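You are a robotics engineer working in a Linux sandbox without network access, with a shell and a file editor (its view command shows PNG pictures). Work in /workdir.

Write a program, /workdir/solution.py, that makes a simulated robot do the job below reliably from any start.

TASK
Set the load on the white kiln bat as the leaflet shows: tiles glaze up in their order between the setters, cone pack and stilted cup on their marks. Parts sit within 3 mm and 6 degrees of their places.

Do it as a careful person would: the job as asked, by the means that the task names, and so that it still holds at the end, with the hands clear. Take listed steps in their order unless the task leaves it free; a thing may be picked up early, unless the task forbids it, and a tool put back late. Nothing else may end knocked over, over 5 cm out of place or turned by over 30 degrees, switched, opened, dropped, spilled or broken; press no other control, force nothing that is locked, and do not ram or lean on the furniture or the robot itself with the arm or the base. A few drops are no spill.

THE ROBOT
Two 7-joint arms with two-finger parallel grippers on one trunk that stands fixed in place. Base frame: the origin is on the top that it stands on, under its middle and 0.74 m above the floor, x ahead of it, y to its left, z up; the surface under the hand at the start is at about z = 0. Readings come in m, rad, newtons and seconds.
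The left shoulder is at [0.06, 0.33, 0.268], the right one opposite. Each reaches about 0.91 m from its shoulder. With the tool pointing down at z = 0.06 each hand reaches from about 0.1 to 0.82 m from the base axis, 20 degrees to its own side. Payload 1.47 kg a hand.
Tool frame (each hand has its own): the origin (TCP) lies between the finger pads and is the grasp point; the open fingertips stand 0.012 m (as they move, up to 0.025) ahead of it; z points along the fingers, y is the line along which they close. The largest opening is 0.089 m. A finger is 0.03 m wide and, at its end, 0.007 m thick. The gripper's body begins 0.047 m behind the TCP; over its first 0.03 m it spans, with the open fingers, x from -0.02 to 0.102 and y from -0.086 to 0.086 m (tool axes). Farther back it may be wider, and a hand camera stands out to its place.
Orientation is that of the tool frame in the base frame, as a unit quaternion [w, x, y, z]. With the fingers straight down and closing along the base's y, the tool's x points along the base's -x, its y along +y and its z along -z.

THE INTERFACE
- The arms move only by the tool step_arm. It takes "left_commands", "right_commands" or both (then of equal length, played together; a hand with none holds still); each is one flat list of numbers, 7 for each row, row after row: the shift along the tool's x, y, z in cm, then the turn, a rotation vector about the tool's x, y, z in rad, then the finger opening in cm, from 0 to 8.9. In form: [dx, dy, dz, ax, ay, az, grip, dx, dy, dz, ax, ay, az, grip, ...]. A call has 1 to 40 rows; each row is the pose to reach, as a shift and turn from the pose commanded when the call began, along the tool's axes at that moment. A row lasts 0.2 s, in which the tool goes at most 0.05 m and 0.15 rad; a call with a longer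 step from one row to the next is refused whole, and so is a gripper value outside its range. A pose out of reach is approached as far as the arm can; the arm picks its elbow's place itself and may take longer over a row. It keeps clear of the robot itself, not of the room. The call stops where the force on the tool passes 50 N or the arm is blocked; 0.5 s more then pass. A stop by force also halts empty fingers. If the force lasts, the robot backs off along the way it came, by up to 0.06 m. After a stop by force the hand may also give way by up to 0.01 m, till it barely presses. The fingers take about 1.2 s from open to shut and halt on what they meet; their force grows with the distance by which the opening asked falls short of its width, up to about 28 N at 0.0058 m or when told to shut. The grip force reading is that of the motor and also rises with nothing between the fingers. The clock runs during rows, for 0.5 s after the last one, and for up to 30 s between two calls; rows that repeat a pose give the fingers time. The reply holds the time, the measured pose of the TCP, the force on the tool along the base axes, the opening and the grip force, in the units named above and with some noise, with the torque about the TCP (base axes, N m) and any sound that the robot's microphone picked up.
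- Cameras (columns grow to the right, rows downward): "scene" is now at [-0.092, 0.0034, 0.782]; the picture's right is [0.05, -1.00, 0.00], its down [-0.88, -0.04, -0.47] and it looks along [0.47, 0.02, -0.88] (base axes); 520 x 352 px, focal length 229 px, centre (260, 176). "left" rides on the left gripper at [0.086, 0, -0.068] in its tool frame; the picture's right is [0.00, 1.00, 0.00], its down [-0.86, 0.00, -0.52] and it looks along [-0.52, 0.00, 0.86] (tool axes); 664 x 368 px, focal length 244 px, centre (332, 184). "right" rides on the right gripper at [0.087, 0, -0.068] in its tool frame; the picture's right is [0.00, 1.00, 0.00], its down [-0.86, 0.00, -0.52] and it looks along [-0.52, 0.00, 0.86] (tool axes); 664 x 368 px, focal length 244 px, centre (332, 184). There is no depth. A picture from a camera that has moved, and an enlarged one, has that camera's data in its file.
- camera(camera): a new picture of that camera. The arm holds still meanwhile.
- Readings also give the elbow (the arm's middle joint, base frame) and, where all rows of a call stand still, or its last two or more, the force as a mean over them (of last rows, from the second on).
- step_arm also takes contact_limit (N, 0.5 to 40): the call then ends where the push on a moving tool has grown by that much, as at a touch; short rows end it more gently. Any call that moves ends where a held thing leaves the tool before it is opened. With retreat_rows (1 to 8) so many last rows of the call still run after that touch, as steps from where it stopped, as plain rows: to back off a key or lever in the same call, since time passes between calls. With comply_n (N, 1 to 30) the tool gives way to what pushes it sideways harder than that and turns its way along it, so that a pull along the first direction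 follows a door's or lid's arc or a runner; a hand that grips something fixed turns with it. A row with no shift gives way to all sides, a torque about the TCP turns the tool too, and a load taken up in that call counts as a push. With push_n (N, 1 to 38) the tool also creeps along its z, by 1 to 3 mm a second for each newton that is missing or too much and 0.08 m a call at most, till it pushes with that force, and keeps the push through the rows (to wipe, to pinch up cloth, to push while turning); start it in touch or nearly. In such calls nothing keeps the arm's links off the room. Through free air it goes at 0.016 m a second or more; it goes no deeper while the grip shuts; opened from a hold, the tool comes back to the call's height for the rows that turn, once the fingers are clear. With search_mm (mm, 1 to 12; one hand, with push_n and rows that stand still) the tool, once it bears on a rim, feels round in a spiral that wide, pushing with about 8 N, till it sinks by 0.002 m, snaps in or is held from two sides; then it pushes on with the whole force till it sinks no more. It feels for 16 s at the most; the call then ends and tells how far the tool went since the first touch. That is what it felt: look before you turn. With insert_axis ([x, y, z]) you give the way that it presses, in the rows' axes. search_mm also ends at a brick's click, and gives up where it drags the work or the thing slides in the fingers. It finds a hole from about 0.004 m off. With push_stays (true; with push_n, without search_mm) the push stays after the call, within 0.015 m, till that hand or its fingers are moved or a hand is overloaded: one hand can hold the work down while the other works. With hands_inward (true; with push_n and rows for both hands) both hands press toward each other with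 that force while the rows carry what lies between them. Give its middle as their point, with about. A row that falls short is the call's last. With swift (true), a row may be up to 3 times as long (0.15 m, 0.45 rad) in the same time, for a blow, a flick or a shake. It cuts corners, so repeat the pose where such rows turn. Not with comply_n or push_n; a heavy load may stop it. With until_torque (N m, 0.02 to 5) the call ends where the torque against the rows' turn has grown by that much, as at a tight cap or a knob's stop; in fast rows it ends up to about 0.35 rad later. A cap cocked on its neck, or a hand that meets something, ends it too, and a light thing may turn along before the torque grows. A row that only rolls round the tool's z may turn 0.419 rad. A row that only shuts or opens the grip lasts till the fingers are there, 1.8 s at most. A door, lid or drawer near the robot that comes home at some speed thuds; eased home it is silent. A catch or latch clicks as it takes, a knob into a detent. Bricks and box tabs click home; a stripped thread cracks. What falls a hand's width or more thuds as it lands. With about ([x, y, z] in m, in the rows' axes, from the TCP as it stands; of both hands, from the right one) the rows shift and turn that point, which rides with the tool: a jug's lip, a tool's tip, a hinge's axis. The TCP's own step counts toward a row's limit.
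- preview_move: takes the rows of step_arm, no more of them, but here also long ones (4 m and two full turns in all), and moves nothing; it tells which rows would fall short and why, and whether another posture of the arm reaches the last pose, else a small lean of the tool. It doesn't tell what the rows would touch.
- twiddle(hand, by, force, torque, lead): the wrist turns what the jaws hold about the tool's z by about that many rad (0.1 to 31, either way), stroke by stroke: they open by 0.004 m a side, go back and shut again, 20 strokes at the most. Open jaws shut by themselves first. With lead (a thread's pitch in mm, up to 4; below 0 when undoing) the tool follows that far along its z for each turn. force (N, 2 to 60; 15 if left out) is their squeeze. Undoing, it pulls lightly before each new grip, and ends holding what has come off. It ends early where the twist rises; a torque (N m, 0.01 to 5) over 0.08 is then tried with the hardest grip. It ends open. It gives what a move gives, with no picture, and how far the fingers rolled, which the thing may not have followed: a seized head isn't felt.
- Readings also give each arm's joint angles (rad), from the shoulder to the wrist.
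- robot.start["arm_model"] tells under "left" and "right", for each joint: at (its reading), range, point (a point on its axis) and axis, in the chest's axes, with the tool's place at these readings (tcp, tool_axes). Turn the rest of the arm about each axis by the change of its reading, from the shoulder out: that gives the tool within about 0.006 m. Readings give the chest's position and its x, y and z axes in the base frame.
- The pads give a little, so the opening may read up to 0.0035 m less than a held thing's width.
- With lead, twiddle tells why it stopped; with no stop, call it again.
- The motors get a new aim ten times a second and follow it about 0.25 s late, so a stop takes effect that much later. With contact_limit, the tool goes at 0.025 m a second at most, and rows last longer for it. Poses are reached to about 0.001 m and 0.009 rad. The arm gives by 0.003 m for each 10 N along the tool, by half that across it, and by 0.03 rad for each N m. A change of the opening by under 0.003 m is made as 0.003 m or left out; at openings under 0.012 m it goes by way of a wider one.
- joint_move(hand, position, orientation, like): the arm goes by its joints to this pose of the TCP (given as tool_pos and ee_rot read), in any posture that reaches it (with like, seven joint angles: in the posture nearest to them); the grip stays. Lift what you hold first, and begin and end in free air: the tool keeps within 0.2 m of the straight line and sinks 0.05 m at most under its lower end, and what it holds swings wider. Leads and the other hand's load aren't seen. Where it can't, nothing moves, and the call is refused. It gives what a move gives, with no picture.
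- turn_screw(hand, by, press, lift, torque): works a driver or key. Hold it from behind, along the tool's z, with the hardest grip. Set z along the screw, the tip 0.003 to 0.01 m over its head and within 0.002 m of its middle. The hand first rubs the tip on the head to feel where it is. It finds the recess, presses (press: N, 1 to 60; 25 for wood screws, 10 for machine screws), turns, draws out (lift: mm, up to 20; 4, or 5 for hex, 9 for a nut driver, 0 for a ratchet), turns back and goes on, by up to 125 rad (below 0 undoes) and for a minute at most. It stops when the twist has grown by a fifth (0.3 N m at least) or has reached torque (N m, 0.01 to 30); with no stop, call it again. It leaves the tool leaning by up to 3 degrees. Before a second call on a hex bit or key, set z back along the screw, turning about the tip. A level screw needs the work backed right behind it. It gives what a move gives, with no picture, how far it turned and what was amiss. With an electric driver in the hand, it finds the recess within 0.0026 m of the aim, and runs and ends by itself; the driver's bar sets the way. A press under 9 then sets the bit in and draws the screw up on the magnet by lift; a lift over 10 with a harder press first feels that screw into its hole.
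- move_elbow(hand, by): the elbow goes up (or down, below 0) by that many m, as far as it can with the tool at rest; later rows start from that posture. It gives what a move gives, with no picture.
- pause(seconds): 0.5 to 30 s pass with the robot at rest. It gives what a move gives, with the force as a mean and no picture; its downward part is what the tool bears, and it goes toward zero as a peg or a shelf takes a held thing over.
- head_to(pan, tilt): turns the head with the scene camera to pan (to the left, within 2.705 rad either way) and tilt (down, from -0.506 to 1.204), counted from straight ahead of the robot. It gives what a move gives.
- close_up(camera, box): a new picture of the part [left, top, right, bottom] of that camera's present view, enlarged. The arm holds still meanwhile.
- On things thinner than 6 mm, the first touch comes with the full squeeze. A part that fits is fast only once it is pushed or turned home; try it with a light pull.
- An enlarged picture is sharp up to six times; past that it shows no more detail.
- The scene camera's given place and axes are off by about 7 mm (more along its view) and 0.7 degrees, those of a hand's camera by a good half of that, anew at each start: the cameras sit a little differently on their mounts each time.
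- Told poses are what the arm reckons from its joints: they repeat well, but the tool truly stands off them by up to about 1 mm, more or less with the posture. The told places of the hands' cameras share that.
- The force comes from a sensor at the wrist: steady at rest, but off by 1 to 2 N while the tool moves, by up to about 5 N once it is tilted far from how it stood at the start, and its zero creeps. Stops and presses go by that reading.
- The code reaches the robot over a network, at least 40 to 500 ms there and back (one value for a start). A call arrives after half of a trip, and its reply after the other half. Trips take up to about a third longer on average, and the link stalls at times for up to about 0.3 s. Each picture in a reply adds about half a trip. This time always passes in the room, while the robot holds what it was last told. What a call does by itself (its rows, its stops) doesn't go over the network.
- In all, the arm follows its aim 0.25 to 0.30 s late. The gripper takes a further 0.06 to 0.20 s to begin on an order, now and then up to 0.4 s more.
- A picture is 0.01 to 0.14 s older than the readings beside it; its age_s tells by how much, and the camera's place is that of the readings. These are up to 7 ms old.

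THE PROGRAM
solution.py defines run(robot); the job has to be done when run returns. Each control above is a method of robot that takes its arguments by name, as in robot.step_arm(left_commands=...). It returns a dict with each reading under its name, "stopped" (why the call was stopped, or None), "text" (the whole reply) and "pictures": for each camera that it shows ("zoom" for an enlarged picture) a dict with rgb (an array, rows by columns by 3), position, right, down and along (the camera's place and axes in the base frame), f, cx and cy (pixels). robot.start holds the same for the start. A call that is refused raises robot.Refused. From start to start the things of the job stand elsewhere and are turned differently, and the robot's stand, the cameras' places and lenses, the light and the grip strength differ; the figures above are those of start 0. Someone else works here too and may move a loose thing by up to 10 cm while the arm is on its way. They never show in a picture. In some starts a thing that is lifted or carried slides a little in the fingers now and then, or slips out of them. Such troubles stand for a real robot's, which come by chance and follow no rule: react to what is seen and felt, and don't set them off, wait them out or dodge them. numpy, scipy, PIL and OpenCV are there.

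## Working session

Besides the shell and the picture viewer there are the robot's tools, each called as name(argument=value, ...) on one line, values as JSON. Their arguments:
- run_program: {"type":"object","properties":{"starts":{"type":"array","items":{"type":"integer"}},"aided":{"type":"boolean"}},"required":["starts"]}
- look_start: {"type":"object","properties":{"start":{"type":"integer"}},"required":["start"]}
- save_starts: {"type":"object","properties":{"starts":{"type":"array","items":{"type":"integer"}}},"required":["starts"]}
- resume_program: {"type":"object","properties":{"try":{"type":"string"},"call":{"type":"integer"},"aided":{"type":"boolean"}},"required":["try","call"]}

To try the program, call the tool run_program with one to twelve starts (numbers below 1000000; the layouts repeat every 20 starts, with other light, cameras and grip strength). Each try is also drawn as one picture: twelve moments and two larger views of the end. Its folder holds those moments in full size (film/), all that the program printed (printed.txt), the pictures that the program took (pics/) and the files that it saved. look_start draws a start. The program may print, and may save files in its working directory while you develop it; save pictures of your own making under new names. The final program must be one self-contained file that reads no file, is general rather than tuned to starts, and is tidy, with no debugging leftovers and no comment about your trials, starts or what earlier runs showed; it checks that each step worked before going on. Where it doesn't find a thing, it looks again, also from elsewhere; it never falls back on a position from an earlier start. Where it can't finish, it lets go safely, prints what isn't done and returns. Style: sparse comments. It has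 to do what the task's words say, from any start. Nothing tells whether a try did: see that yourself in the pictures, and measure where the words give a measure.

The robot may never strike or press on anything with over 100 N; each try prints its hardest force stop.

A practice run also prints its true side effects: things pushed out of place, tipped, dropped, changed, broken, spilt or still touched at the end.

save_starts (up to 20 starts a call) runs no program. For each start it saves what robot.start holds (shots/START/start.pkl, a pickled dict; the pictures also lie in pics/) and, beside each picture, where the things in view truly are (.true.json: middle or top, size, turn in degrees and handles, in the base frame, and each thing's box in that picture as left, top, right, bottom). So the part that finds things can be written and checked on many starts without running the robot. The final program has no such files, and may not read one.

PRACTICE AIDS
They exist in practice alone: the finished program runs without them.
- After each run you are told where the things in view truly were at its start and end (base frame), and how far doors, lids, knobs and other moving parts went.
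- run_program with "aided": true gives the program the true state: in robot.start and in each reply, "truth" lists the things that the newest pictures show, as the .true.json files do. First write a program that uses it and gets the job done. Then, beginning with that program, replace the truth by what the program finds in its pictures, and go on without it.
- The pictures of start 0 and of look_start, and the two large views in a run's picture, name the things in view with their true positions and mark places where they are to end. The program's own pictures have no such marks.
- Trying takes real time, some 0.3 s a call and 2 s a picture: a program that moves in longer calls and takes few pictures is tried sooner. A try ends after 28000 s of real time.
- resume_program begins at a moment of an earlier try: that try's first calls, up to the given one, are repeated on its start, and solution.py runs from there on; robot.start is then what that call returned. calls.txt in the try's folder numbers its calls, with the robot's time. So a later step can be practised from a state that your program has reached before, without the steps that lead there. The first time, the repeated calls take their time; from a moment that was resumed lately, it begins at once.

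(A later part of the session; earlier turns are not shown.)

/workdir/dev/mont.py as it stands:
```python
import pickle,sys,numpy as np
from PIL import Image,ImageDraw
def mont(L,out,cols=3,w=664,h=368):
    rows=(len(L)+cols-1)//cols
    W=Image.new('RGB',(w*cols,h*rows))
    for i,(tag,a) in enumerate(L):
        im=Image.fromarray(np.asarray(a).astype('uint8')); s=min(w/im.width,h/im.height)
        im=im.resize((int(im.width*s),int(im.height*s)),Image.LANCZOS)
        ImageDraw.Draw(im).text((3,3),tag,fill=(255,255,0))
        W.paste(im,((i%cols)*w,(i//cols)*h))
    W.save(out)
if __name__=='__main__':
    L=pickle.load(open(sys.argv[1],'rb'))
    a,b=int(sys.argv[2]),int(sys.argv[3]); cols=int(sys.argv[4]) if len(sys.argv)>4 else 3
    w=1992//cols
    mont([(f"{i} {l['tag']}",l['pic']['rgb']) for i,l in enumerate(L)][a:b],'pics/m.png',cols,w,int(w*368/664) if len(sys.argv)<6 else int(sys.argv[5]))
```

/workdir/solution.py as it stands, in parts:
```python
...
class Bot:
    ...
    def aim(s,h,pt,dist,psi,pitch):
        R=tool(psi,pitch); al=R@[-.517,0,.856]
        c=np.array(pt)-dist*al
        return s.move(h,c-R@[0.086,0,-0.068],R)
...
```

View /workdir/pics/m.png

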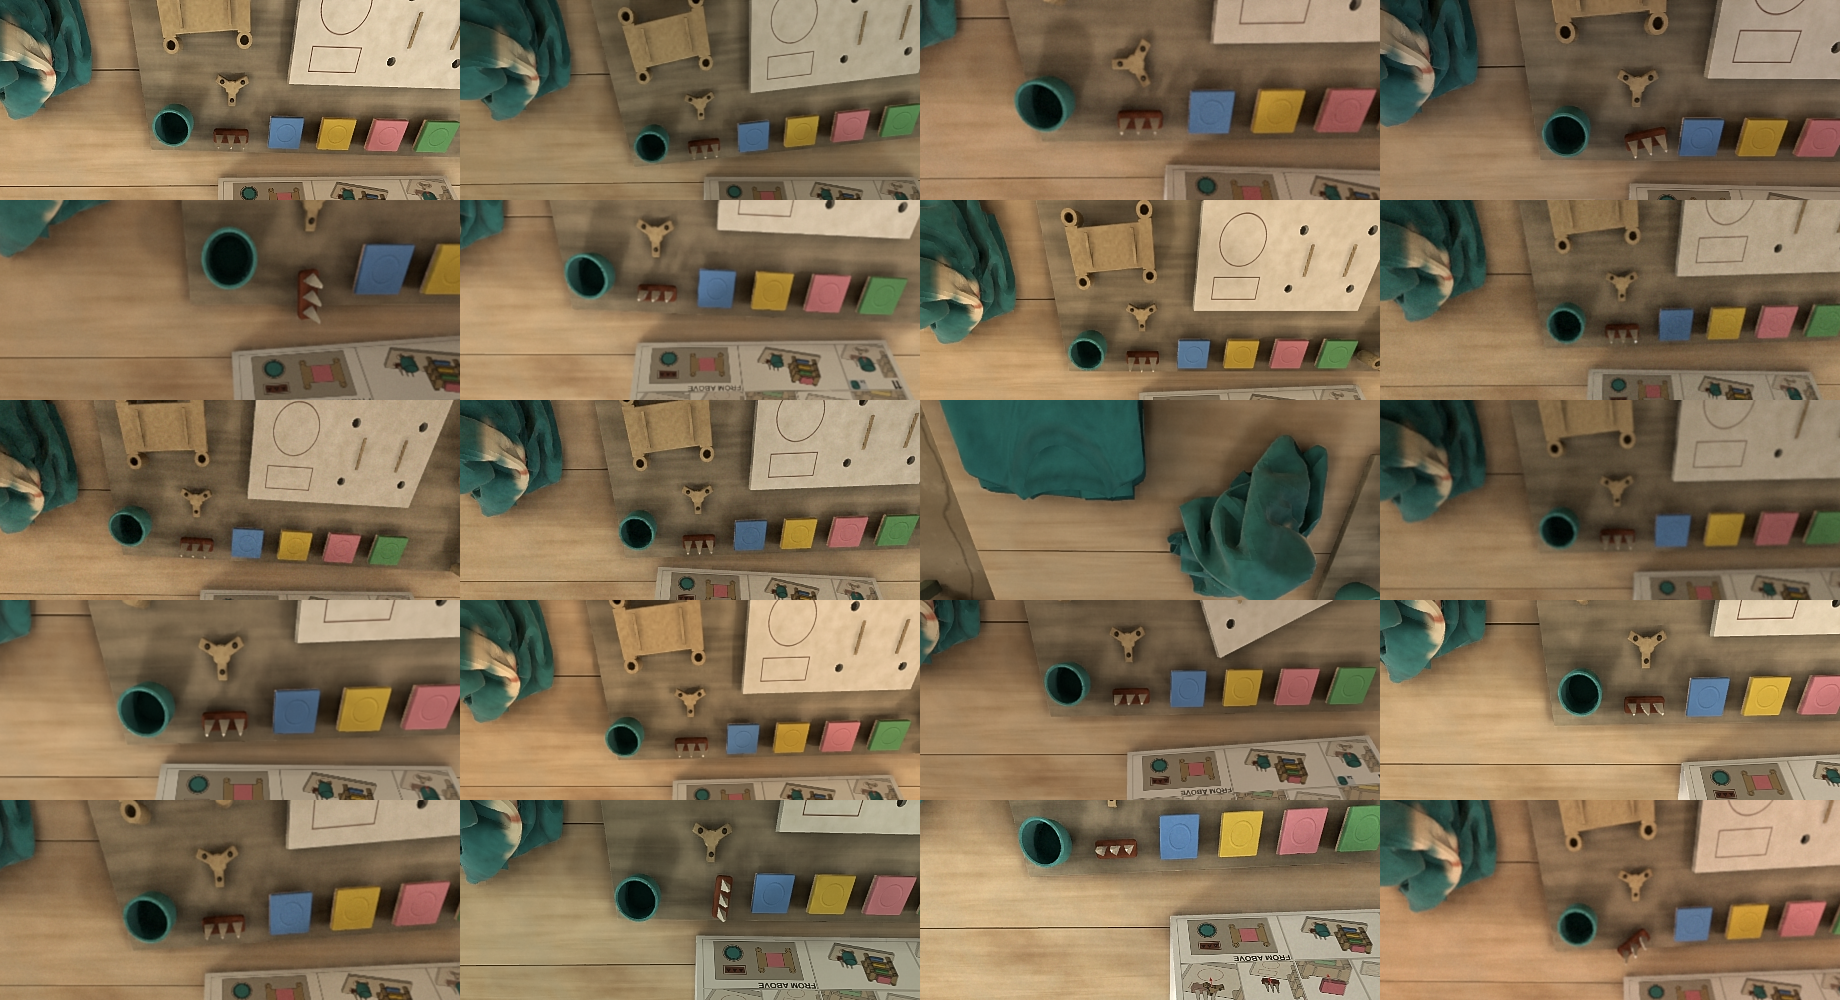

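```bash
cd /workdir; cat > dev/p1_geom.py <<'E'
"""Sets a test firing load on the kiln bat, in the order of the leaflet."""
import itertools

import cv2
import numpy as np
from scipy.optimize import least_squares
from scipy.spatial.transform import Rotation

MM = 1e-3
DEG = np.pi / 180
inv = np.linalg.inv
norm = np.linalg.norm


# ---------------------------------------------------------------- geometry

def rot(v):
    return cv2.Rodrigues(np.array(v, float))[0]


def rotvec(R):
    return Rotation.from_matrix(R[:3, :3]).as_rotvec()


def frame(p=(0, 0, 0), R=None):
    T = np.eye(4)
    T[:3, 3] = p
    if R is not None:
        T[:3, :3] = R
    return T


def flat(x, y, z, yaw=0.0):
    return frame((x, y, z), rot((0, 0, yaw)))


def twist(v):
    return frame(v[:3], rot(v[3:]))


def untwist(T):
    return np.r_[T[:3, 3], rotvec(T)]


def lifted(T, dz):
    return frame((0, 0, dz)) @ T


def apply(T, points):
    return np.asarray(points) @ T[:3, :3].T + T[:3, 3]


def yaw_of(T):
    return np.arctan2(T[1, 0] - T[2, 2] * T[0, 1], T[0, 0] + T[2, 2] * T[1, 1])


def tilt_of(T):
    return np.arccos(np.clip(T[2, 2], -1, 1))


def levelled(T, z=None):
    return flat(T[0, 3], T[1, 3], T[2, 3] if z is None else z, yaw_of(T))


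def wrap(a, period=2 * np.pi):
    return (a + period / 2) % period - period / 2


def apart(A, B):
    return norm(A[:2, 3] - B[:2, 3])


def ring(r, z, x=0, y=0, n=32, phase=0.0):
    """Points of a level circle; given in mm, returned in m, as in the next two."""
    a = phase + np.arange(n) * 2 * np.pi / n
    return np.c_[x + r * np.cos(a), y + r * np.sin(a), np.full(n, z)] * MM


def grid(xs, ys, zs):
    return np.array(list(itertools.product(xs, ys, zs)), float) * MM


def slab(hx, hy, z0, z1, r, x=0):
    """Hull points of a box with rounded edges."""
    ball = np.array([d for d in itertools.product((0, 0.5, 1), repeat=3) if max(d) == 1])
    ball /= norm(ball, axis=1)[:, None]
    half = np.array([hx, hy, (z1 - z0) / 2]) - r
    corners = [np.array(s) * (half + r * ball) for s in itertools.product((-1, 1), repeat=3)]
    return (np.vstack(corners) + (x, 0, (z0 + z1) / 2)) * MM


def box(x0, x1, y0, y1, z0, z1, yaw=0.0):
    low, high = np.array([x0, y0, z0]) * MM, np.array([x1, y1, z1]) * MM
    return flat(0, 0, 0, yaw) @ frame((low + high) / 2), abs(high - low) / 2


def posed(T, boxes):
    return [(T @ B, half) for B, half in boxes]


def clearance(points, boxes):
    """Least distance from the points to the boxes, below zero inside."""
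    least = 1.0
    for B, half in boxes:
        q = abs((points - B[:3, 3]) @ B[:3, :3]) - half
        least = min(least, (norm(np.maximum(q, 0), axis=1) + np.minimum(q.max(1), 0)).min())
    return least


def surface(boxes, step=6 * MM):
    clouds = []
    for B, half in boxes:
        axes = [np.linspace(-h, h, int(2 * h / step) + 2) for h in half]
        P = np.stack(np.meshgrid(*axes), -1).reshape(-1, 3)
        clouds.append(apply(B, P[(abs(P) > half - 1e-6).any(1)]))
    return np.vstack(clouds)


def hidden(eye, points, boxes):
    out = np.zeros(len(points), bool)
    for B, half in boxes:
        o = (eye - B[:3, 3]) @ B[:3, :3]
        d = (points - eye) @ B[:3, :3] + 1e-12
        a, b = (-half - o) / d, (half - o) / d
        near, far = np.minimum(a, b).max(1), np.maximum(a, b).min(1)
        out |= (near < far) & (far > 0) & (near < 0.985)
    return out


E
cat > dev/p2_parts.py <<'E'
# ---------------------------------------------------------------- the things

BOARD_TOP = 12 * MM
RAIL_TOP = 20 * MM
BAT_TOP = 28 * MM
TIER = 36 * MM
STILT_HEIGHT = 15 * MM
STACK_X, CONES_AT, CUP_AT = -55, (68, 36), (68, -24)
POSTS = list(itertools.product((-45, 45), (-36, 36)))
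GLAZES = ('blue', 'yellow', 'green', 'pink')

# log(red / green), log(blue / green)
NEUTRAL = np.array([0.10, -0.18])
CHROMA = {'blue': (-0.28, 0.23), 'yellow': (0.24, -1.01), 'green': (-0.36, -0.53),
          'pink': (0.52, -0.04), 'teal': (-0.42, -0.14), 'red': (0.70, -0.40)}


class Outline:
    """A convex shape whose silhouette is an edge with more of `cue` inside it."""

    def __init__(self, points, cue, keep=None, main=True):
        self.points, self.cue, self.keep, self.main = points, cue, keep, main


class Part:
    """Origin under the middle, z up. Probes are (cue, points, wanted) for the coarse search."""

    def __init__(self, name, fold, height, outlines, probes, boxes, rest,
                 width=0.0, hold=(0, 0, 0), blinds=()):
        self.name, self.fold, self.height, self.rest = name, fold, height, rest
        self.outlines, self.probes, self.boxes, self.blinds = outlines, probes, boxes, list(blinds)
        self.width, self.hold = width, np.array(hold) * MM
        self.cloud = surface(boxes)
        self.radius = norm(self.cloud[:, :2], axis=1).max()


def make_bat():
    holes = [(STACK_X + x, y) for x, y in POSTS]
    mark = grid((CONES_AT[0] - 32.8, CONES_AT[0] + 32.8), (CONES_AT[1] - 15.3, CONES_AT[1] + 15.3), (0,))
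    outlines = [Outline(grid((-125, 125), (-68, 68), (-16, 0)), 'light', lambda P: P[:, 2] > -1e-5),
                Outline(ring(30.8, 0, *CUP_AT, n=48), 'line'), Outline(mark, 'line')]
    outlines += [Outline(ring(5.5, 0, *h), 'dark') for h in holes]
    inside = np.vstack([grid(range(-119, 120, 34), (-62, 62), (0,)), grid((-119, 119, 15), (-20, 20), (0,))])
    outside = np.vstack([grid(range(-119, 120, 34), (-78, 76), (0,)), grid((-134, 134), (-50, 0, 50), (0,))])
    marks = np.vstack([ring(30.8, 0, *CUP_AT, n=12), grid((45, 68, 91), (20.7, 51.3), (0,))])
    probes = [('white', inside, True), ('white', outside, False), ('trace', marks, True)]
    return Part('kiln bat', 1, 0.0, outlines, probes, [box(-125, 125, -68, 68, -16, 0)], (BAT_TOP,))


def make_tile(glaze):
    probes = [(glaze, grid((-20, 0, 20), (-20, 0, 20), (12,)), True),
              (glaze, np.vstack([grid((-31, 31), (-20, 0, 20), (10,)), grid((-20, 0, 20), (-31, 31), (10,))]), False)]
    return Part(glaze + ' tile', 4, 12 * MM, [Outline(slab(25, 25, 4.5, 12, 1.2), glaze)], probes,
                [box(-25, 25, -25, 25, 0, 12)], (RAIL_TOP, BOARD_TOP), 50 * MM, (0, 0, 2))


def make_setter():
    outlines = [Outline(ring(5.5, 36, *p), 'dark') for p in POSTS]
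    outlines += [Outline(np.vstack([ring(9.5, 36, *p), ring(9.5, 1, *p)]), 'any',
                         lambda P: (P[:, 2] > 35 * MM) & (abs(P[:, 1]) > 31 * MM), False) for p in POSTS]
    outlines += [Outline(slab(52, 25, 24, 36, 1.2), 'any', lambda P: abs(P[:, 0]) < 30 * MM, False),
                 Outline(slab(52, 27, 24, 36, 1.2), 'any', lambda P: abs(P[:, 1]) < 21 * MM, False)]
    probes = [('spot', ring(1.5, 36, *p, n=3), True) for p in POSTS]
    plate = grid((-42, -15, 15, 42), (-15, 15), (36,))
    probes += [('tan', plate, True), ('spot', plate, False)]
    boxes = [box(-52, 52, -25, 25, 24, 36), box(-31, 31, -20, 20, 36, 39)]
    boxes += [box(x - 9.5, x + 9.5, y - 9.5, y + 9.5, 0, 36) for x, y in POSTS]
    return Part('setter', 2, 39 * MM, outlines, probes, boxes, (BOARD_TOP + 6 * MM,), 50 * MM, (0, 0, 19))


def make_cones():
    outlines = [Outline(slab(28, 11, 0, 16, 3), 'red')]
    blinds = []
    for x in (-18, 0, 18):
        cone = np.vstack([ring(7.7, 16, x, n=3, phase=90 * DEG), ring(2, 58, x, n=3, phase=90 * DEG)])
        outlines.append(Outline(cone, 'any', main=False))
        blinds += [box(x - w, x + w, -0.6 * w, 1.15 * w, z, z + 10.5)
                   for z, w in ((16, 6.7), (26.5, 5.5), (37, 4.3), (47.5, 3.1))]
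    rim = np.vstack([grid((-24, -9, 9, 24), (-8, 8), (14,))])
    around = np.vstack([grid((-20, 0, 20), (-20, 20), (8,)), grid((-37, 37), (0,), (8,))])
    return Part('cone pack', 1, 58 * MM, outlines, [('red', rim, True), ('red', around, False)],
                [box(-28, 28, -11, 11, 0, 16)] + blinds, (BOARD_TOP,), 22 * MM, (0, 0, 2.5), blinds)


def make_stilt():
    outlines, probes, boxes = [], [], []
    for a in (90 * DEG, 210 * DEG, 330 * DEG):
        x, y = 17 * np.cos(a), 17 * np.sin(a)
        outlines.append(Outline(np.vstack([ring(3.5, 10, x, y), ring(1.4, 15, x, y)]), 'dark'))
        outlines.append(Outline(apply(flat(0, 0, 0, a), slab(13, 5.5, 0, 10, 1.5, 13)), 'any',
                                lambda P: (norm(P[:, :2], axis=1) > 13 * MM) & (P[:, 2] > 6 * MM), False))
        probes.append(('spot', ring(0.7, 12, x, y, n=3), True))
        boxes.append(box(0, 26, -5.5, 5.5, 0, 15, a))
    probes += [('tan', ring(5, 10, n=6), True), ('spot', ring(5, 10, n=6), False)]
    return Part('stilt', 3, STILT_HEIGHT, outlines, probes, boxes, (BOARD_TOP,), 41 * MM, (0, 5.5, 1.8))


def make_cup():
    wall = np.vstack([ring(r, z, n=48) for r, z in ((23, 0), (26.3, 13), (26.3, 47), (24.8, 48))])
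    outlines = [Outline(wall, 'teal'), Outline(ring(23, 47.5, n=48), 'any', main=False)]
    probes = [('teal', ring(24.5, 48, n=12), True), ('teal', ring(36, 36, n=12), False)]
    boxes = [box(-24.5, 24.5, -11, 11, 0, 48, a * DEG) for a in (0, 45, 90, 135)]
    return Part('cup', 0, 48 * MM, outlines, probes, boxes, (BOARD_TOP,), 51 * MM, (0, 0, 26))


BAT, SETTER, CONES, STILT, CUP = make_bat(), make_setter(), make_cones(), make_stilt(), make_cup()
TILES = {glaze: make_tile(glaze) for glaze in GLAZES}


def tip_reach(gap):
    """How far the fingertips stand ahead of the TCP at this opening."""
    return np.sqrt(0.055 ** 2 - (gap / 2 - 0.009) ** 2) - 0.030


def finger_boxes(gap):
    g, t = gap / 2 / MM, tip_reach(gap) / MM
    layers = ((15, 0, 6.5, 0, 8), (15, 0, 12, 8, 43), (15, 0, 20, 43, 52),
              (15, 0, 28, 52, 60), (15, 0, 38, 60, 68), (12, 0, 46, 68, 95))
    return [box(-w, w, s * (g + a), s * (g + b), t - high, t - low)
            for s in (-1, 1) for w, a, b, low, high in layers]


BODY = [box(-24, 32, -55, 55, -85, -45), box(-38, 38, -55, 55, -230, -85),
        box(-61, -38, -22, 22, -135, -88), box(32, 104, -24, 24, -130, -47)]
BODY_CLOUD = surface(BODY, 12 * MM)


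E
cat > dev/p3_vision.py <<'E'
# ---------------------------------------------------------------- vision

LEVEL = np.array([0.02, 0.02, 1e-5, 1e-5, 1e-5, 0.5])
ANY_HEIGHT = np.array([0.02, 0.02, 0.02, 1e-5, 1e-5, 0.5])
LOOSE = np.array([0.02, 0.02, 0.02, 0.1, 0.1, 0.5])


def chroma(rgb):
    log = np.log(rgb + 3)
    return np.stack([log[..., 0] - log[..., 1], log[..., 2] - log[..., 1]], -1)


def brightness(rgb):
    return np.log(rgb.mean(-1) + 8)


def likeness(rgb, colour):
    d = np.array(CHROMA[colour]) - NEUTRAL
    w = (chroma(rgb) - NEUTRAL) / (d @ d)
    along, across = w @ d, abs(w @ np.array([-d[1], d[0]]))
    return np.clip(np.minimum(along, 1) - 1.1 * across / np.maximum(along, 1), 0, 1)


def sample(image, uv):
    uv = (uv - 0.5).astype(np.float32)
    return cv2.remap(image, uv[..., 0], uv[..., 1], cv2.INTER_LINEAR, borderMode=cv2.BORDER_REPLICATE)


class View:
    def __init__(self, pic, fix=np.eye(4), blinds=()):
        axes = Rotation.from_matrix(np.column_stack([pic['right'], pic['down'], pic['along']]))
        self.told = frame(pic['position'], axes.as_matrix())
        self.T = self.told @ fix
        self.rgb = cv2.GaussianBlur(np.asarray(pic['rgb'], np.float32), (0, 0), 0.8)
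        self.f, self.centre = pic['f'], np.array([pic['cx'], pic['cy']])
        self.size = np.array(self.rgb.shape[1::-1])
        self.blinds = list(blinds)

    @property
    def eye(self):
        return self.T[:3, 3]

    def project(self, points):
        c = (points - self.eye) @ self.T[:3, :3]
        return self.centre + self.f * c[..., :2] / np.maximum(c[..., 2:], 1e-3)

    def on_plane(self, uv, z):
        ray = self.T[:3, :3] @ np.r_[(np.asarray(uv) - self.centre) / self.f, 1]
        return self.eye + ray * (z - self.eye[2]) / ray[2]

    def shows(self, uv, margin=2):
        return ((uv > margin) & (uv < self.size - margin)).all(-1)

    def pixel(self, T):
        """Size of a pixel at that pose, in m."""
        return max((T[:3, 3] - self.eye) @ self.T[:3, 2], 0.03) / self.f

    def plan(self, xs, ys, z):
        """The picture laid on the level plane at height z, and where it is valid."""
        points = np.stack(np.broadcast_arrays(xs[:, None], ys[None, :], z), -1)
        uv = self.project(points)
        return sample(self.rgb, uv), self.shows(uv)


def cue_map(rgb, valid, cue, cell):
    if cue in CHROMA:
        return np.clip(likeness(rgb, cue) * 1.6 - 0.2, 0, 1)
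    light, ab = brightness(rgb), chroma(rgb)
    warmth = ab[..., 0] - ab[..., 1]
    if cue == 'tan':
        return np.clip((warmth - 0.40) / 0.1, 0, 1) * np.clip((1.0 - warmth) / 0.1, 0, 1)
    if cue == 'white':
        dim = np.percentile(light[valid], 75) - 0.45 if valid.any() else 0
        return np.clip((0.48 - warmth) / 0.1, 0, 1) * np.clip((light - dim) / 0.2, 0, 1)
    size, depth = (15 * MM, 0.6) if cue == 'spot' else (6 * MM, 0.12)
    disc = cv2.getStructuringElement(cv2.MORPH_ELLIPSE, (int(size / cell) | 1,) * 2)
    dip = np.clip(cv2.morphologyEx(light, cv2.MORPH_BLACKHAT, disc) / depth, 0, 1)
    return dip if cue == 'spot' else cv2.dilate(dip, np.ones((3, 3)))


def search(view, part, z, area, count=4):
    """Rough level poses of the part at height z within area (x0, x1, y0, y1), best first."""
    cell = 2 * MM if part is BAT else 1.5 * MM
    pad = int((part.radius + 0.025) / cell)
    nx, ny = int((area[1] - area[0]) / cell), int((area[3] - area[2]) / cell)
    xs, ys = area[0] + np.arange(-pad, nx + pad) * cell, area[2] + np.arange(-pad, ny + pad) * cell
    maps = []
    for cue, points, wanted in part.probes:
        rgb, valid = view.plan(xs, ys, z + points[0, 2])
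        value = cue_map(rgb, valid, cue, cell)
        maps.append(np.where(valid, value if wanted else 1 - value, 0.3).astype(np.float32))
    span = 2 * np.pi / (2 if part is CONES else part.fold) if part.fold else 1e-3
    best, best_yaw = np.zeros((nx, ny), np.float32), np.zeros((nx, ny), np.float32)
    for yaw in np.arange(0, span, min(2.2 * cell / part.radius, 8 * DEG)):
        score = np.ones_like(best)
        for (_, points, _), value in zip(part.probes, maps):
            shifts = np.rint(apply(flat(0, 0, 0, yaw), points)[:, :2] / cell).astype(int) + pad
            score *= 0.1 + 0.9 / len(shifts) * sum(value[i:i + nx, j:j + ny] for i, j in shifts)
        best_yaw[score > best] = yaw
        np.maximum(best, score, out=best)
    poses = []
    for _ in range(count):
        i, j = np.unravel_index(best.argmax(), best.shape)
        if best[i, j] < 0.12:
            break
        poses.append(flat(xs[i + pad], ys[j + pad], z, best_yaw[i, j]))
        cv2.circle(best, (int(j), int(i)), int(0.015 / cell), 0, -1)
    return poses


def silhouette(view, outline, T, spacing):
    """Model points along the outline's silhouette, with their outward normals in the picture."""
    uv = view.project(apply(T, outline.points))
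    hull = cv2.convexHull(uv.astype(np.float32), returnPoints=False).ravel()
    after = np.roll(hull, -1)
    side = uv[after] - uv[hull]
    length = norm(side, axis=1) + 1e-9
    ends = np.cumsum(length)
    n = int(np.clip(ends[-1] / spacing, 10, 160))
    at = (np.arange(n) + 0.5) * ends[-1] / n
    k = np.searchsorted(ends, at)
    back = ((ends[k] - at) / length[k])[:, None]
    P = outline.points[hull[k]] * back + outline.points[after[k]] * (1 - back)
    normals = side[k, ::-1] * (1, -1) / length[k, None]
    normals *= np.sign(((uv[hull[k]] - uv[hull].mean(0)) * normals).sum(1))[:, None]
    keep = outline.keep(P) if outline.keep else slice(None)
    return P[keep], normals[keep]


def find_edges(view, uv, normals, cue, reach, line_width):
    """Offset (px) of the best edge along each normal, and how sure it is (0 to 1)."""
    steps = np.arange(-int(reach) - 8, int(reach) + 9)
    at = uv[:, None] + normals[:, None] * steps[None, :, None]
    sideways = normals[:, None, ::-1] * (1, -1)
    rgb = sum(sample(view.rgb, at + k * sideways) for k in (-1, 0, 1)) / 3

    def shifted(a, k):
        return np.roll(a, -k, axis=1)

    def drop(a):
        return (shifted(a, -2) + shifted(a, -3) - shifted(a, 2) - shifted(a, 3)) / 2

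    light = brightness(rgb)
    sharp = norm(shifted(rgb, 1) - shifted(rgb, -1), axis=-1)
    if cue == 'line':
        k = int(np.clip(line_width / 2 + 2, 2, 6))
        sure = (np.minimum(shifted(light, k), shifted(light, -k)) - light) / 0.15
        sharp = -cv2.GaussianBlur(rgb.mean(-1), (0, 1), max(line_width / 3, 0.3))
    elif cue in CHROMA:
        sure = drop(likeness(rgb, cue)) / 0.45
    elif cue == 'any':
        sure = np.minimum(norm(drop(np.log(rgb + 8)), axis=-1), 2 * sharp / (rgb.mean(-1) + 8)) / 0.3
    else:
        sure = drop(light) / (0.25 if cue == 'light' else -0.4)
    peak = (sharp >= shifted(sharp, 1)) & (sharp > shifted(sharp, -1)) & (abs(steps) <= reach)
    merit = np.where(peak, np.clip(sure, 0, 1.3) * np.exp(-0.8 * (steps / reach) ** 2), 0)
    rows, k = np.arange(len(uv)), np.clip(merit.argmax(1), 1, len(steps) - 2)
    a, b, c = sharp[rows, k - 1], sharp[rows, k], sharp[rows, k + 1]
    offset = steps[k] + np.clip(0.5 * (a - c) / np.minimum(a - 2 * b + c, -1e-6), -1, 1)
    return offset, np.where(merit[rows, k] > 0.1, np.clip(sure[rows, k], 0, 1), 0)


def match(view, part, T, reach, blinds, main_only):
    found = []
    pixel = view.pixel(T)
    for outline in part.outlines:
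        if main_only and not outline.main:
            continue
        P, normals = silhouette(view, outline, T, max(3, 1.2 * MM / pixel))
        X = apply(T, P)
        uv = view.project(X)
        own = posed(T, part.blinds) if outline.main else []
        ok = view.shows(uv, 4) & ~hidden(view.eye, X, view.blinds + list(blinds) + own)
        if ok.any():
            offset, sure = find_edges(view, uv[ok], normals[ok], outline.cue, reach, 1.2 * MM / pixel)
            edge = uv[ok] + normals[ok] * offset[:, None]
            found.append((P[ok], normals[ok], edge, sure, np.full(ok.sum(), outline.main)))
    return [np.concatenate(column) for column in zip(*found)]


def fit(view, part, T, give=LEVEL, reach=5 * MM, blinds=()):
    """Pulls the pose onto the picture's edges; gives it with the share of edges that agree."""
    start, pixel = T, view.pixel(T)
    stiffness = 1 / np.asarray(give) ** 2
    if not part.fold:
        stiffness = np.r_[stiffness[:5], 1e10]
    tight = max(0.45 * MM / pixel, 1.0)
    for stage in (1, 1, 0.6, 0.35, 0.2, 0, 0):
        span = max(stage * reach / pixel, 2 * tight)
        found = match(view, part, T, span, blinds, stage > 0.5)
        if not found or len(found[0]) < 12:
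            return T, 0.0
        P, normals, edge, sure, main = found

        def misfit(pose):
            return ((view.project(apply(pose, P)) - edge) * normals).sum(1)

        for soft in (span / 2, span / 3, span / 4):
            r = misfit(T)
            J = np.stack([(misfit(T @ twist(e * 1e-6)) - r) / 1e-6 for e in np.eye(6)], 1)
            w = sure * np.where(main, 1, 0.5) / (1 + (r / soft) ** 2) ** 2 / (2 * tight) ** 2
            H = J.T @ (J * w[:, None]) + np.diag(stiffness)
            T = T @ twist(-np.linalg.solve(H, J.T @ (w * r) + stiffness * untwist(inv(start) @ T)))
    agree = (abs(misfit(T)) < tight) * np.clip(2 * sure, 0, 1)
    if main.sum() < 12:
        return T, 0.0
    return T, 0.75 * agree[main].mean() + 0.25 * agree.mean()


E
cat > dev/dbg.py <<'E'
import sys,pickle,json,glob,os,time
sys.path.insert(0,'/workdir/dev')
exec(''.join(open(f).read() for f in sorted(glob.glob('/workdir/dev/p[0-9]_*.py'))))
from mont import mont
np.set_printoptions(precision=2,suppress=True,linewidth=200)
def show(T): return f"({T[0,3]*1e3:.1f},{T[1,3]*1e3:.1f},{T[2,3]*1e3:.1f}) yaw {yaw_of(T)/DEG:.1f} tilt {tilt_of(T)/DEG:.1f}"
def draw(view,part,T,blinds=(),im=None,s=2):
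    if im is None: im=cv2.resize(np.clip(view.rgb,0,255).astype('uint8'),None,fx=s,fy=s,interpolation=cv2.INTER_CUBIC)
    tight=max(0.45*MM/view.pixel(T),1.0)
    f=match(view,part,T,2*tight,blinds,False)
    if not f: return im
    P,n,e,sure,main=f; uv=view.project(apply(T,P)); r=((uv-e)*n).sum(1)
    for a,rr,su in zip(uv,r,sure):
        cv2.circle(im,(int(a[0]*s*16-8),int(a[1]*s*16-8)),20,(0,255,0) if abs(rr)<tight and su>.3 else (255,0,0),-1,cv2.LINE_AA,4)
    return im
def partof(n):
    if 'bat' in n: return BAT
    if 'setter' in n: return SETTER
    if 'unfired tile' in n: return TILES[n.split()[0]]
    if 'cone' in n: return CONES
    if 'stilt' in n: return STILT
    if 'cup' in n: return CUP
def truepose(t):
    p=partof(t['name'])
    if p is None: return None,None
    z=t['foot_top_z'][0]+{BAT:0.016,SETTER:0.006}.get(p,0)
    T=flat(t['centre'][0],t['centre'][1],z,t['yaw']*DEG)
    if p is STILT: T=T@frame((0,-0.004,0))
    return p,T
def loadpic(path):
    from PIL import Image
    d=json.load(open(path[:-4]+'.json')); d['rgb']=np.array(Image.open(path).convert('RGB')); return d
E
cat > dev/t1.py <<'E'
exec(open('/workdir/dev/dbg.py').read())
L=pickle.load(open('runs/004_start0/log.pkl','rb'))
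th=json.load(open('shots/0/pics/000_scene.true.json'))['things']
out=[]
for i,key in [(18,0),(19,0),(20,0),(4,6),(5,6),(8,9),(9,9),(11,8),(12,8),(14,10),(15,10),(16,1)]:
    p,T0=truepose(th[key]); v=View(L[i]['pic'],frame((0,0,-0.0055)))
    t=time.time(); T,q=fit(v,p,T0,LOOSE); t=time.time()-t
    print(i,p.name,show(T0),'->',show(T),round(q,2),round(t,2))
    out.append((f'{i}',draw(v,p,T)))
mont(out,'pics/m.png',3)
E
python3 dev/t1.py
```

```text
18 kiln bat (257.0,33.0,28.0) yaw -92.0 tilt 0.0 -> (256.1,32.9,27.9) yaw -91.6 tilt 0.5 0.87 0.04
19 kiln bat (257.0,33.0,28.0) yaw -92.0 tilt 0.0 -> (255.6,33.0,28.3) yaw -91.7 tilt 0.6 0.93 0.03
20 kiln bat (257.0,33.0,28.0) yaw -92.0 tilt 0.0 -> (256.1,31.0,26.3) yaw -91.7 tilt 0.3 1.0 0.02
4 setter (234.0,-206.0,18.0) yaw -87.0 tilt 0.0 -> (232.6,-206.0,18.2) yaw -86.6 tilt 0.1 0.96 0.03
5 setter (234.0,-206.0,18.0) yaw -87.0 tilt 0.0 -> (232.1,-206.2,17.3) yaw -86.7 tilt 0.2 0.94 0.03
8 stilt (328.0,-173.9,12.0) yaw -92.0 tilt 0.0 -> (326.5,-174.1,10.9) yaw -91.6 tilt 0.3 1.0 0.02
9 stilt (328.0,-173.9,12.0) yaw -92.0 tilt 0.0 -> (326.7,-173.8,11.1) yaw -91.6 tilt 0.5 0.99 0.02
11 cone pack (401.0,-176.0,12.0) yaw -92.0 tilt 0.0 -> (399.9,-176.0,11.7) yaw -91.6 tilt 0.1 0.89 0.02
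12 cone pack (401.0,-176.0,12.0) yaw -92.0 tilt 0.0 -> (400.8,-176.6,9.7) yaw -91.4 tilt 2.0 0.82 0.02
14 cup (375.0,-260.0,12.0) yaw -92.0 tilt 0.0 -> (373.3,-263.8,14.7) yaw -92.0 tilt 0.3 0.97 0.02
15 cup (375.0,-260.0,12.0) yaw -92.0 tilt 0.0 -> (374.4,-259.8,17.8) yaw -92.0 tilt 0.0 1.0 0.02
16 blue tile (393.0,-91.0,20.0) yaw -92.0 tilt 0.0 -> (391.6,-91.1,18.0) yaw -91.7 tilt 0.4 1.0 0.01
```

View /workdir/pics/m.png

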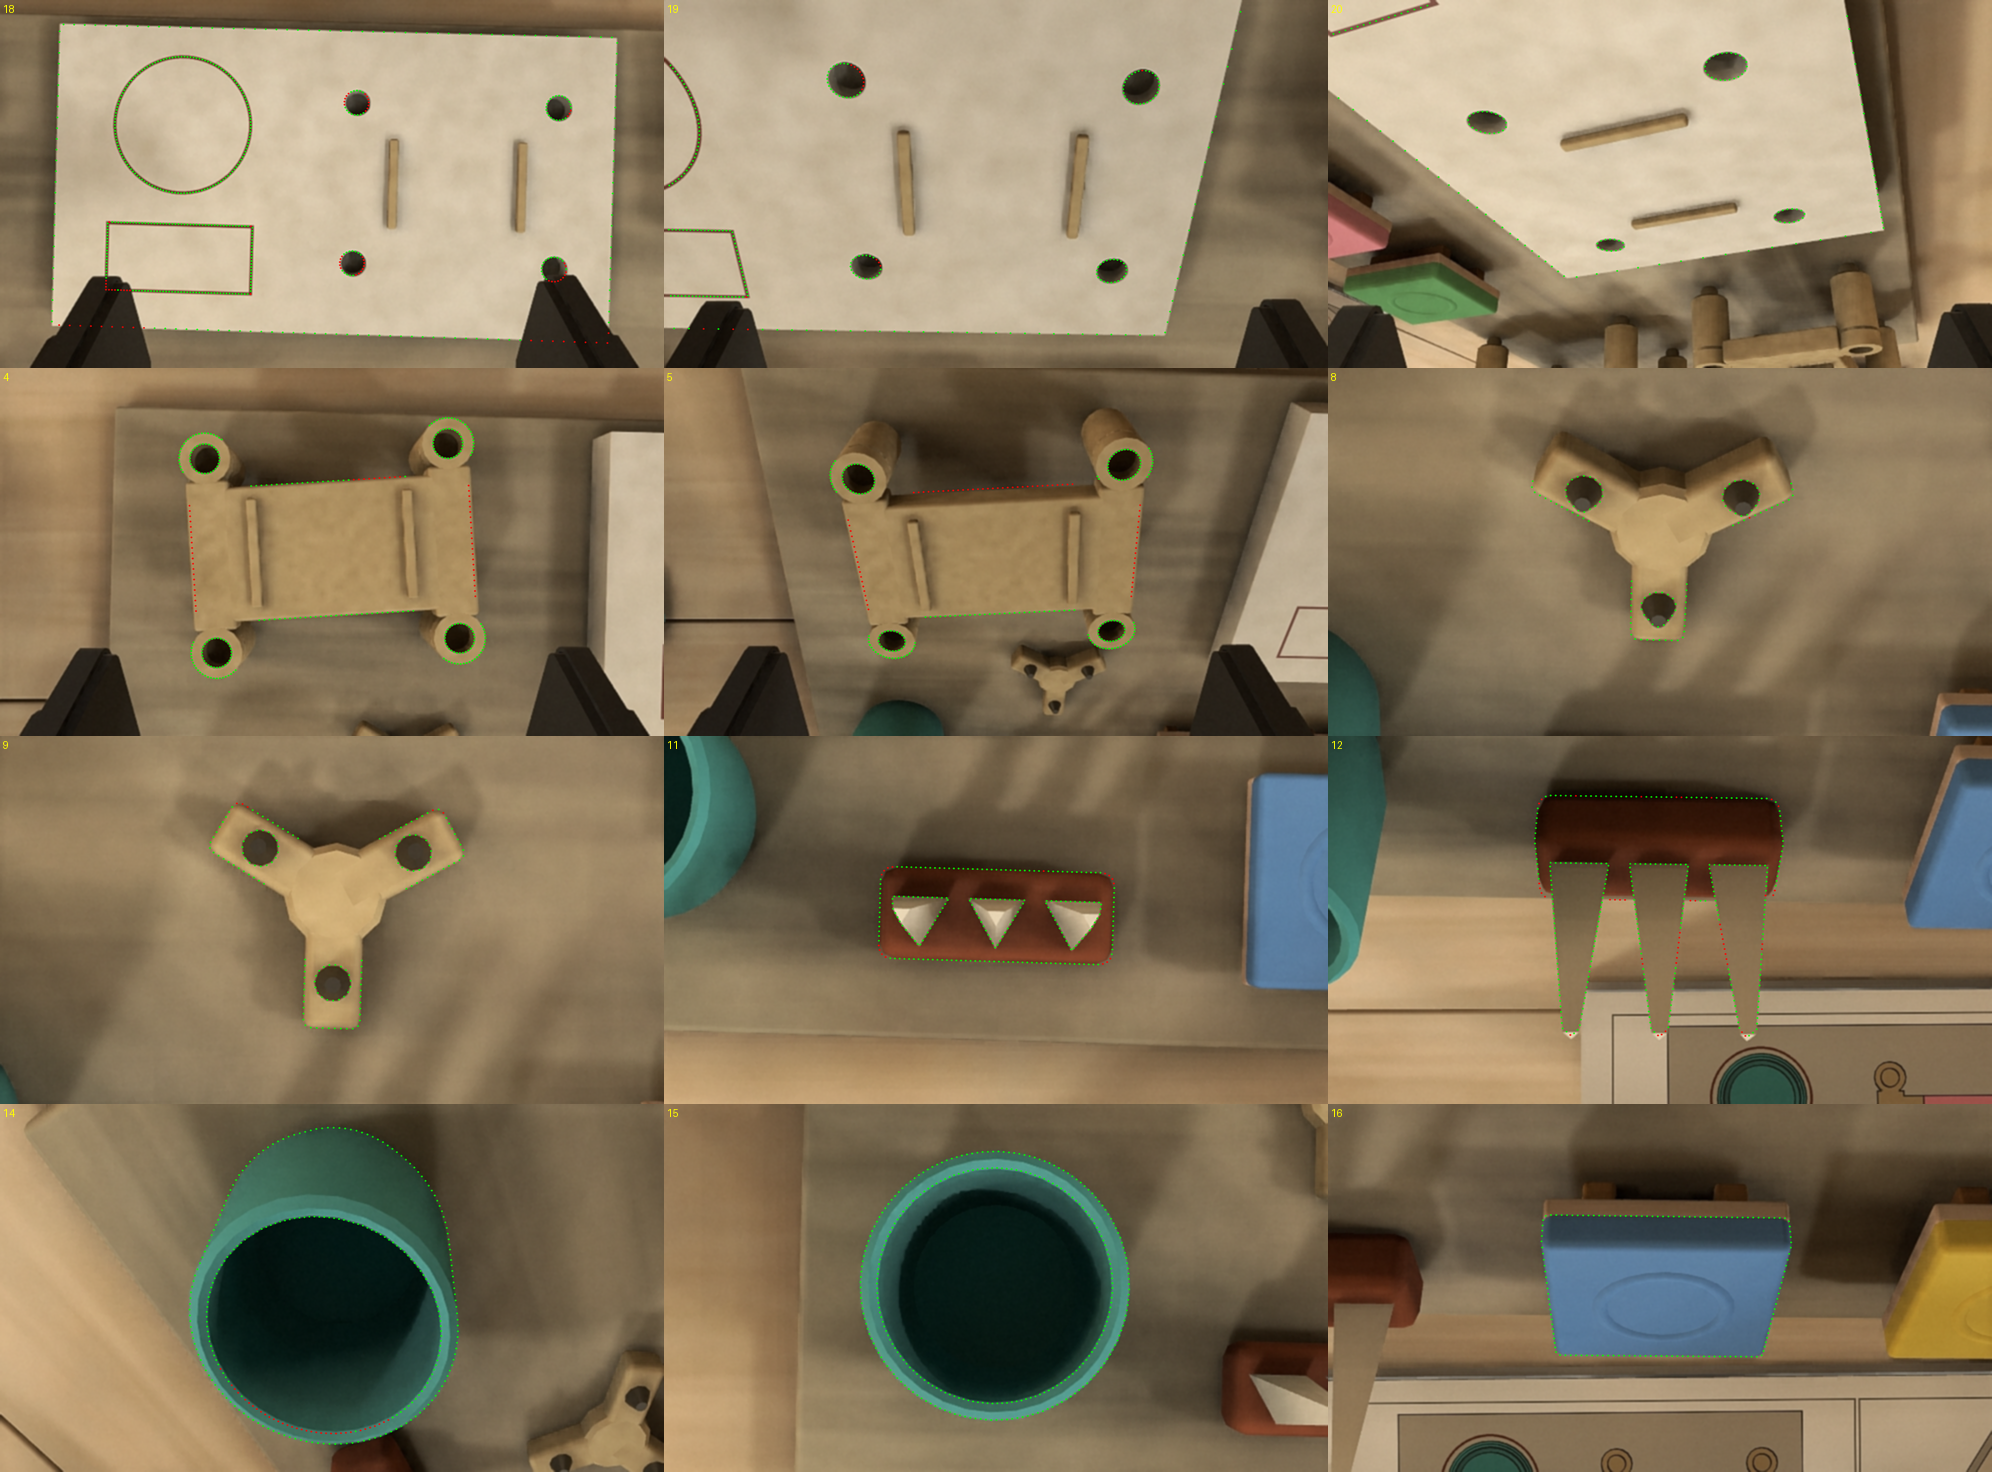

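```bash
cd /workdir; cat > dev/p4_arm.py <<'E'
# ---------------------------------------------------------------- the robot

POINT_DOWN = frame(R=np.diag([1.0, -1.0, -1.0]))
OPEN = 0.089


def hand_pose(x, y, z, heading, lean=0.0):
    """Fingers down; heading is the side that the hand's camera is on."""
    return flat(x, y, z, heading) @ POINT_DOWN @ frame(R=rot((0, lean, 0)))


class Camera:
    def __init__(self, robot, name):
        self.robot, self.name = robot, name
        self.pic = robot.start['pictures'][name]
        self.fix = np.eye(4)

    def blinds(self):
        return []

    def whole(self):
        self.pic = self.robot.camera(camera=self.name)['pictures'][self.name]
        return View(self.pic, self.fix, self.blinds())

    def expected(self):
        return View(self.pic, self.fix)

    def around(self, points):
        """An enlarged picture that holds these points."""
        full = self.expected()
        uv = np.clip(full.project(points), 0, full.size)
        low, high = uv.min(0), uv.max(0)
        half = np.clip(((high - low) / full.size).max(), 1 / 5, 1) * full.size / 2
        if half[0] > 0.45 * full.size[0]:
            return self.whole()
        middle = np.clip((low + high) / 2, half, full.size - half)
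        corners = [int(round(c)) for c in np.r_[middle - half, middle + half]]
        reply = self.robot.close_up(camera=self.name, box=corners)
        return View(reply['pictures']['zoom'], self.fix, self.blinds())


class Arm(Camera):
    def __init__(self, robot, name):
        super().__init__(robot, name)
        self.reading = robot.start
        self.side = 1 if name == 'left' else -1
        self.shoulder = (np.array(robot.start['arm_model'][name]['point'][0])
                         + robot.start['chest position'])[:2]
        self.aim, self.opening = self.pose, self.gap
        self.mount = inv(self.pose) @ View(self.pic).told
        self.calibrated = self.parked = False

    def read(self, key):
        return np.array(self.reading[f'{self.name}_{key}'])

    @property
    def pose(self):
        return frame(self.read('tool_pos'), Rotation.from_quat(np.roll(self.read('ee_rot'), -1)).as_matrix())

    @property
    def gap(self):
        return float(self.read('finger_gap'))

    def pose_in(self, view):
        return view.told @ inv(self.mount)

    def blinds(self):
        return posed(self.pose, finger_boxes(self.gap) + BODY[:1])

    def expected(self):
        view = View(self.pic)
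        view.T = self.pose @ self.mount @ self.fix
        return view

    def polar(self, T):
        """Distance and bearing from the shoulder, and the wrist's turn from its middle."""
        d = T[:2, 3] - self.shoulder
        bearing = np.arctan2(d[1], d[0])
        return np.array([norm(d), bearing, wrap(yaw_of(T) - bearing)])

    def sweep(self, A, B, step, turn):
        """Poses from A to B round the shoulder; the wrist never passes its end stop."""
        a, b = self.polar(A), self.polar(B)
        if A is self.aim and abs(a[2]) > 2.6:
            a[2] = wrap(a[2] - self.side * self.read('joint angles')[6]) + self.side * self.read('joint angles')[6]
        lean_a, lean_b = (rot((0, 0, -yaw_of(T))) @ T[:3, :3] for T in (A, B))
        lean = rotvec(lean_b @ lean_a.T)
        d = b - a
        length = norm([d[0], max(a[0], b[0]) * d[1], B[2, 3] - A[2, 3]])
        n = int(np.ceil(max(length / step, (abs(d[1] + d[2]) + norm(lean)) / turn, 1)))
        eased = np.cumsum([0.3, 0.7] + [1] * (n - 1) + [0.7, 0.3] if n > 1 else [0.5, 0.5])
        poses = []
        for t in eased / eased[-1]:
            r, bearing, wrist = a + d * t
            xy = self.shoulder + r * np.array([np.cos(bearing), np.sin(bearing)])
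            poses.append(frame([*xy, A[2, 3] + (B[2, 3] - A[2, 3]) * t],
                               rot((0, 0, bearing + wrist)) @ rot(lean * t) @ lean_a))
        return poses

    def play(self, poses, **options):
        """Runs through the poses; gives why the arm stopped, or None."""
        while poses:
            rows = []
            for T in poses[:40]:
                v = untwist(inv(self.aim) @ T)
                if rows and norm(v[3:]) > 2.8:
                    break
                rows.append([*(v[:3] * 100), *v[3:], min(self.opening, OPEN) * 100])
            commands = {self.name + '_commands': [round(float(x), 5) for row in rows for x in row]}
            self.reading = self.robot.step_arm(**commands, **options)
            self.aim, poses = poses[len(rows) - 1], poses[len(rows):]
            self.parked = False
            lag = untwist(inv(self.aim) @ self.pose)
            if norm(lag[3:]) > 0.025:
                self.aim = self.pose
            elif self.reading['stopped'] or norm(lag[:3]) > 2.5 * MM:
                self.aim = frame(self.pose[:3, 3], self.aim[:3, :3])
            if self.reading['stopped']:
                return self.reading['stopped']
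            if norm(lag[:3]) > 10 * MM or norm(lag[3:]) > 0.06:
                return 'fell short'
        return None

    def move(self, *stations, step=0.035, turn=0.12, **options):
        poses, T = [], self.aim
        for station in stations:
            if norm(untwist(inv(T) @ station)) > 1e-4:
                poses += self.sweep(T, station, step, turn)
                T = station
        return self.play(poses + [T], **options)

    def jaws(self, opening):
        self.opening = opening
        return self.play([self.aim] * 2)

    def parking(self):
        x, y = self.shoulder + 0.38 * np.array([np.cos(0.7), self.side * np.sin(0.7)])
        return hand_pose(x, y, 0.32, self.side * -0.9)


def calibrate(arm, shots):
    """The camera's true seat on the hand, from (view, bat pose) pairs taken round the bat."""
    in_camera = [(view.told, inv(view.T) @ T) for view, T in shots]

    def misfit(v):
        fix, bat = twist(v[:6]), flat(*v[6:])
        rows = [untwist(inv(bat) @ told @ fix @ C) / ([0.6 * MM] * 3 + [0.25 * DEG] * 2 + [0.15 * DEG])
                for told, C in in_camera]
        prior = v[:6] / ([5 * MM] * 3 + [0.6 * DEG] * 3)
        return np.concatenate(rows + [prior, [(v[8] - BAT_TOP) / (0.7 * MM)]])

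    T = shots[0][1]
    result = least_squares(misfit, np.r_[np.zeros(6), T[:3, 3], yaw_of(T)], loss='soft_l1', x_scale=1e-3)
    arm.fix, arm.calibrated = twist(result.x[:6]), True
    return flat(*result.x[6:])


E
cat > dev/x_collect.py <<'E'
import pickle
LOG=[]
def keep(tag,arm,view):
    LOG.append(dict(tag=tag,hand=arm.name,view=dict(vars(view),rgb=None),pic=view.src,pose=arm.pose,gap=arm.gap,mount=arm.mount,q=arm.read('joint angles')))
_V=View.__init__
def _i(self,pic,*a,**k):
    _V(self,pic,*a,**k); self.src=pic
View.__init__=_i
def say(tag,arm,T,why):
    e=untwist(inv(T)@arm.pose)
    print(arm.reading['time_s'],tag,arm.name,why,np.round(e[:3]*1e3,1),np.round(e[3:],3),arm.read('joint angles'),arm.read('elbow'))
def run(robot):
    arms={n:Arm(robot,n) for n in('left','right')}
    truth=robot.start['truth']
    for a in arms.values():
        T=a.parking(); say('park',a,T,a.move(T))
    sc=Camera(robot,'scene')
    for tag,pts in [('all',grid((100,600),(-450,580),(20,))),('L',grid((130,530),(20,560),(20,))),('R',grid((130,530),(-420,120),(20,))),('leaf',np.vstack([grid((450,),(-330,400),(0,)),grid((680,),(-330,400),(250,))]))]:
        LOG.append(dict(tag='scene '+tag,hand='scene',pic=sc.around(pts).src))
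    b=[t for t in truth if 'bat' in t['name']][0]
    B=flat(*b['centre'][:2],BAT_TOP,b['yaw']*DEG)
    for a in arms.values():
        bearing=a.polar(B)[1]
        for w,h,lean in [(-1.9,0.16,0),(-1.0,0.13,0),(0,0.15,0),(1.0,0.13,0),(1.9,0.16,0),(1.6,0.2,0.35),(-1.6,0.2,0.35),(0,0.2,0.35)][::-a.side]:
            T=hand_pose(B[0,3],B[1,3],h,bearing+w)@frame((-0.035+0.1*lean,0,0),rot((0,lean,0)))
            say('cal',a,T,a.move(T))
            keep('cal',a,a.around(apply(B,grid((-135,135),(-78,78),(0,)))))
        for t in truth:
            n=t['name']
            p=SETTER if 'setter' in n else CONES if 'cone' in n else STILT if 'stilt' in n else CUP if 'cup' in n else TILES[n.split()[0]] if 'unfired tile' in n else None
            if p is None: continue
            P=flat(*t['centre'][:2],t['foot_top_z'][0],t['yaw']*DEG)
            if min(arms.values(),key=lambda k:k.polar(P)[0]) is not a: continue
            for hd in (-a.side*1.57,0.0 if P[0,3]<0.33 else a.side*1.0):
                T=hand_pose(P[0,3],P[1,3],0.125,hd)
                say(n,a,T,a.move(lifted(T,0.02),T))
                keep(n,a,a.around(apply(P,grid((-10-p.radius*1e3,10+p.radius*1e3),(-10-p.radius*1e3,10+p.radius*1e3),(0,p.height*1e3)))))
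                LOG[-1]['truth']=t
        T=a.parking(); say('park',a,T,a.move(lifted(a.aim,0.1),T))
    pickle.dump(dict(log=LOG,truth=truth),open('log.pkl','wb'))
E
cat dev/p[1-4]_*.py dev/x_collect.py > solution.py
```

```text
(no output)
```

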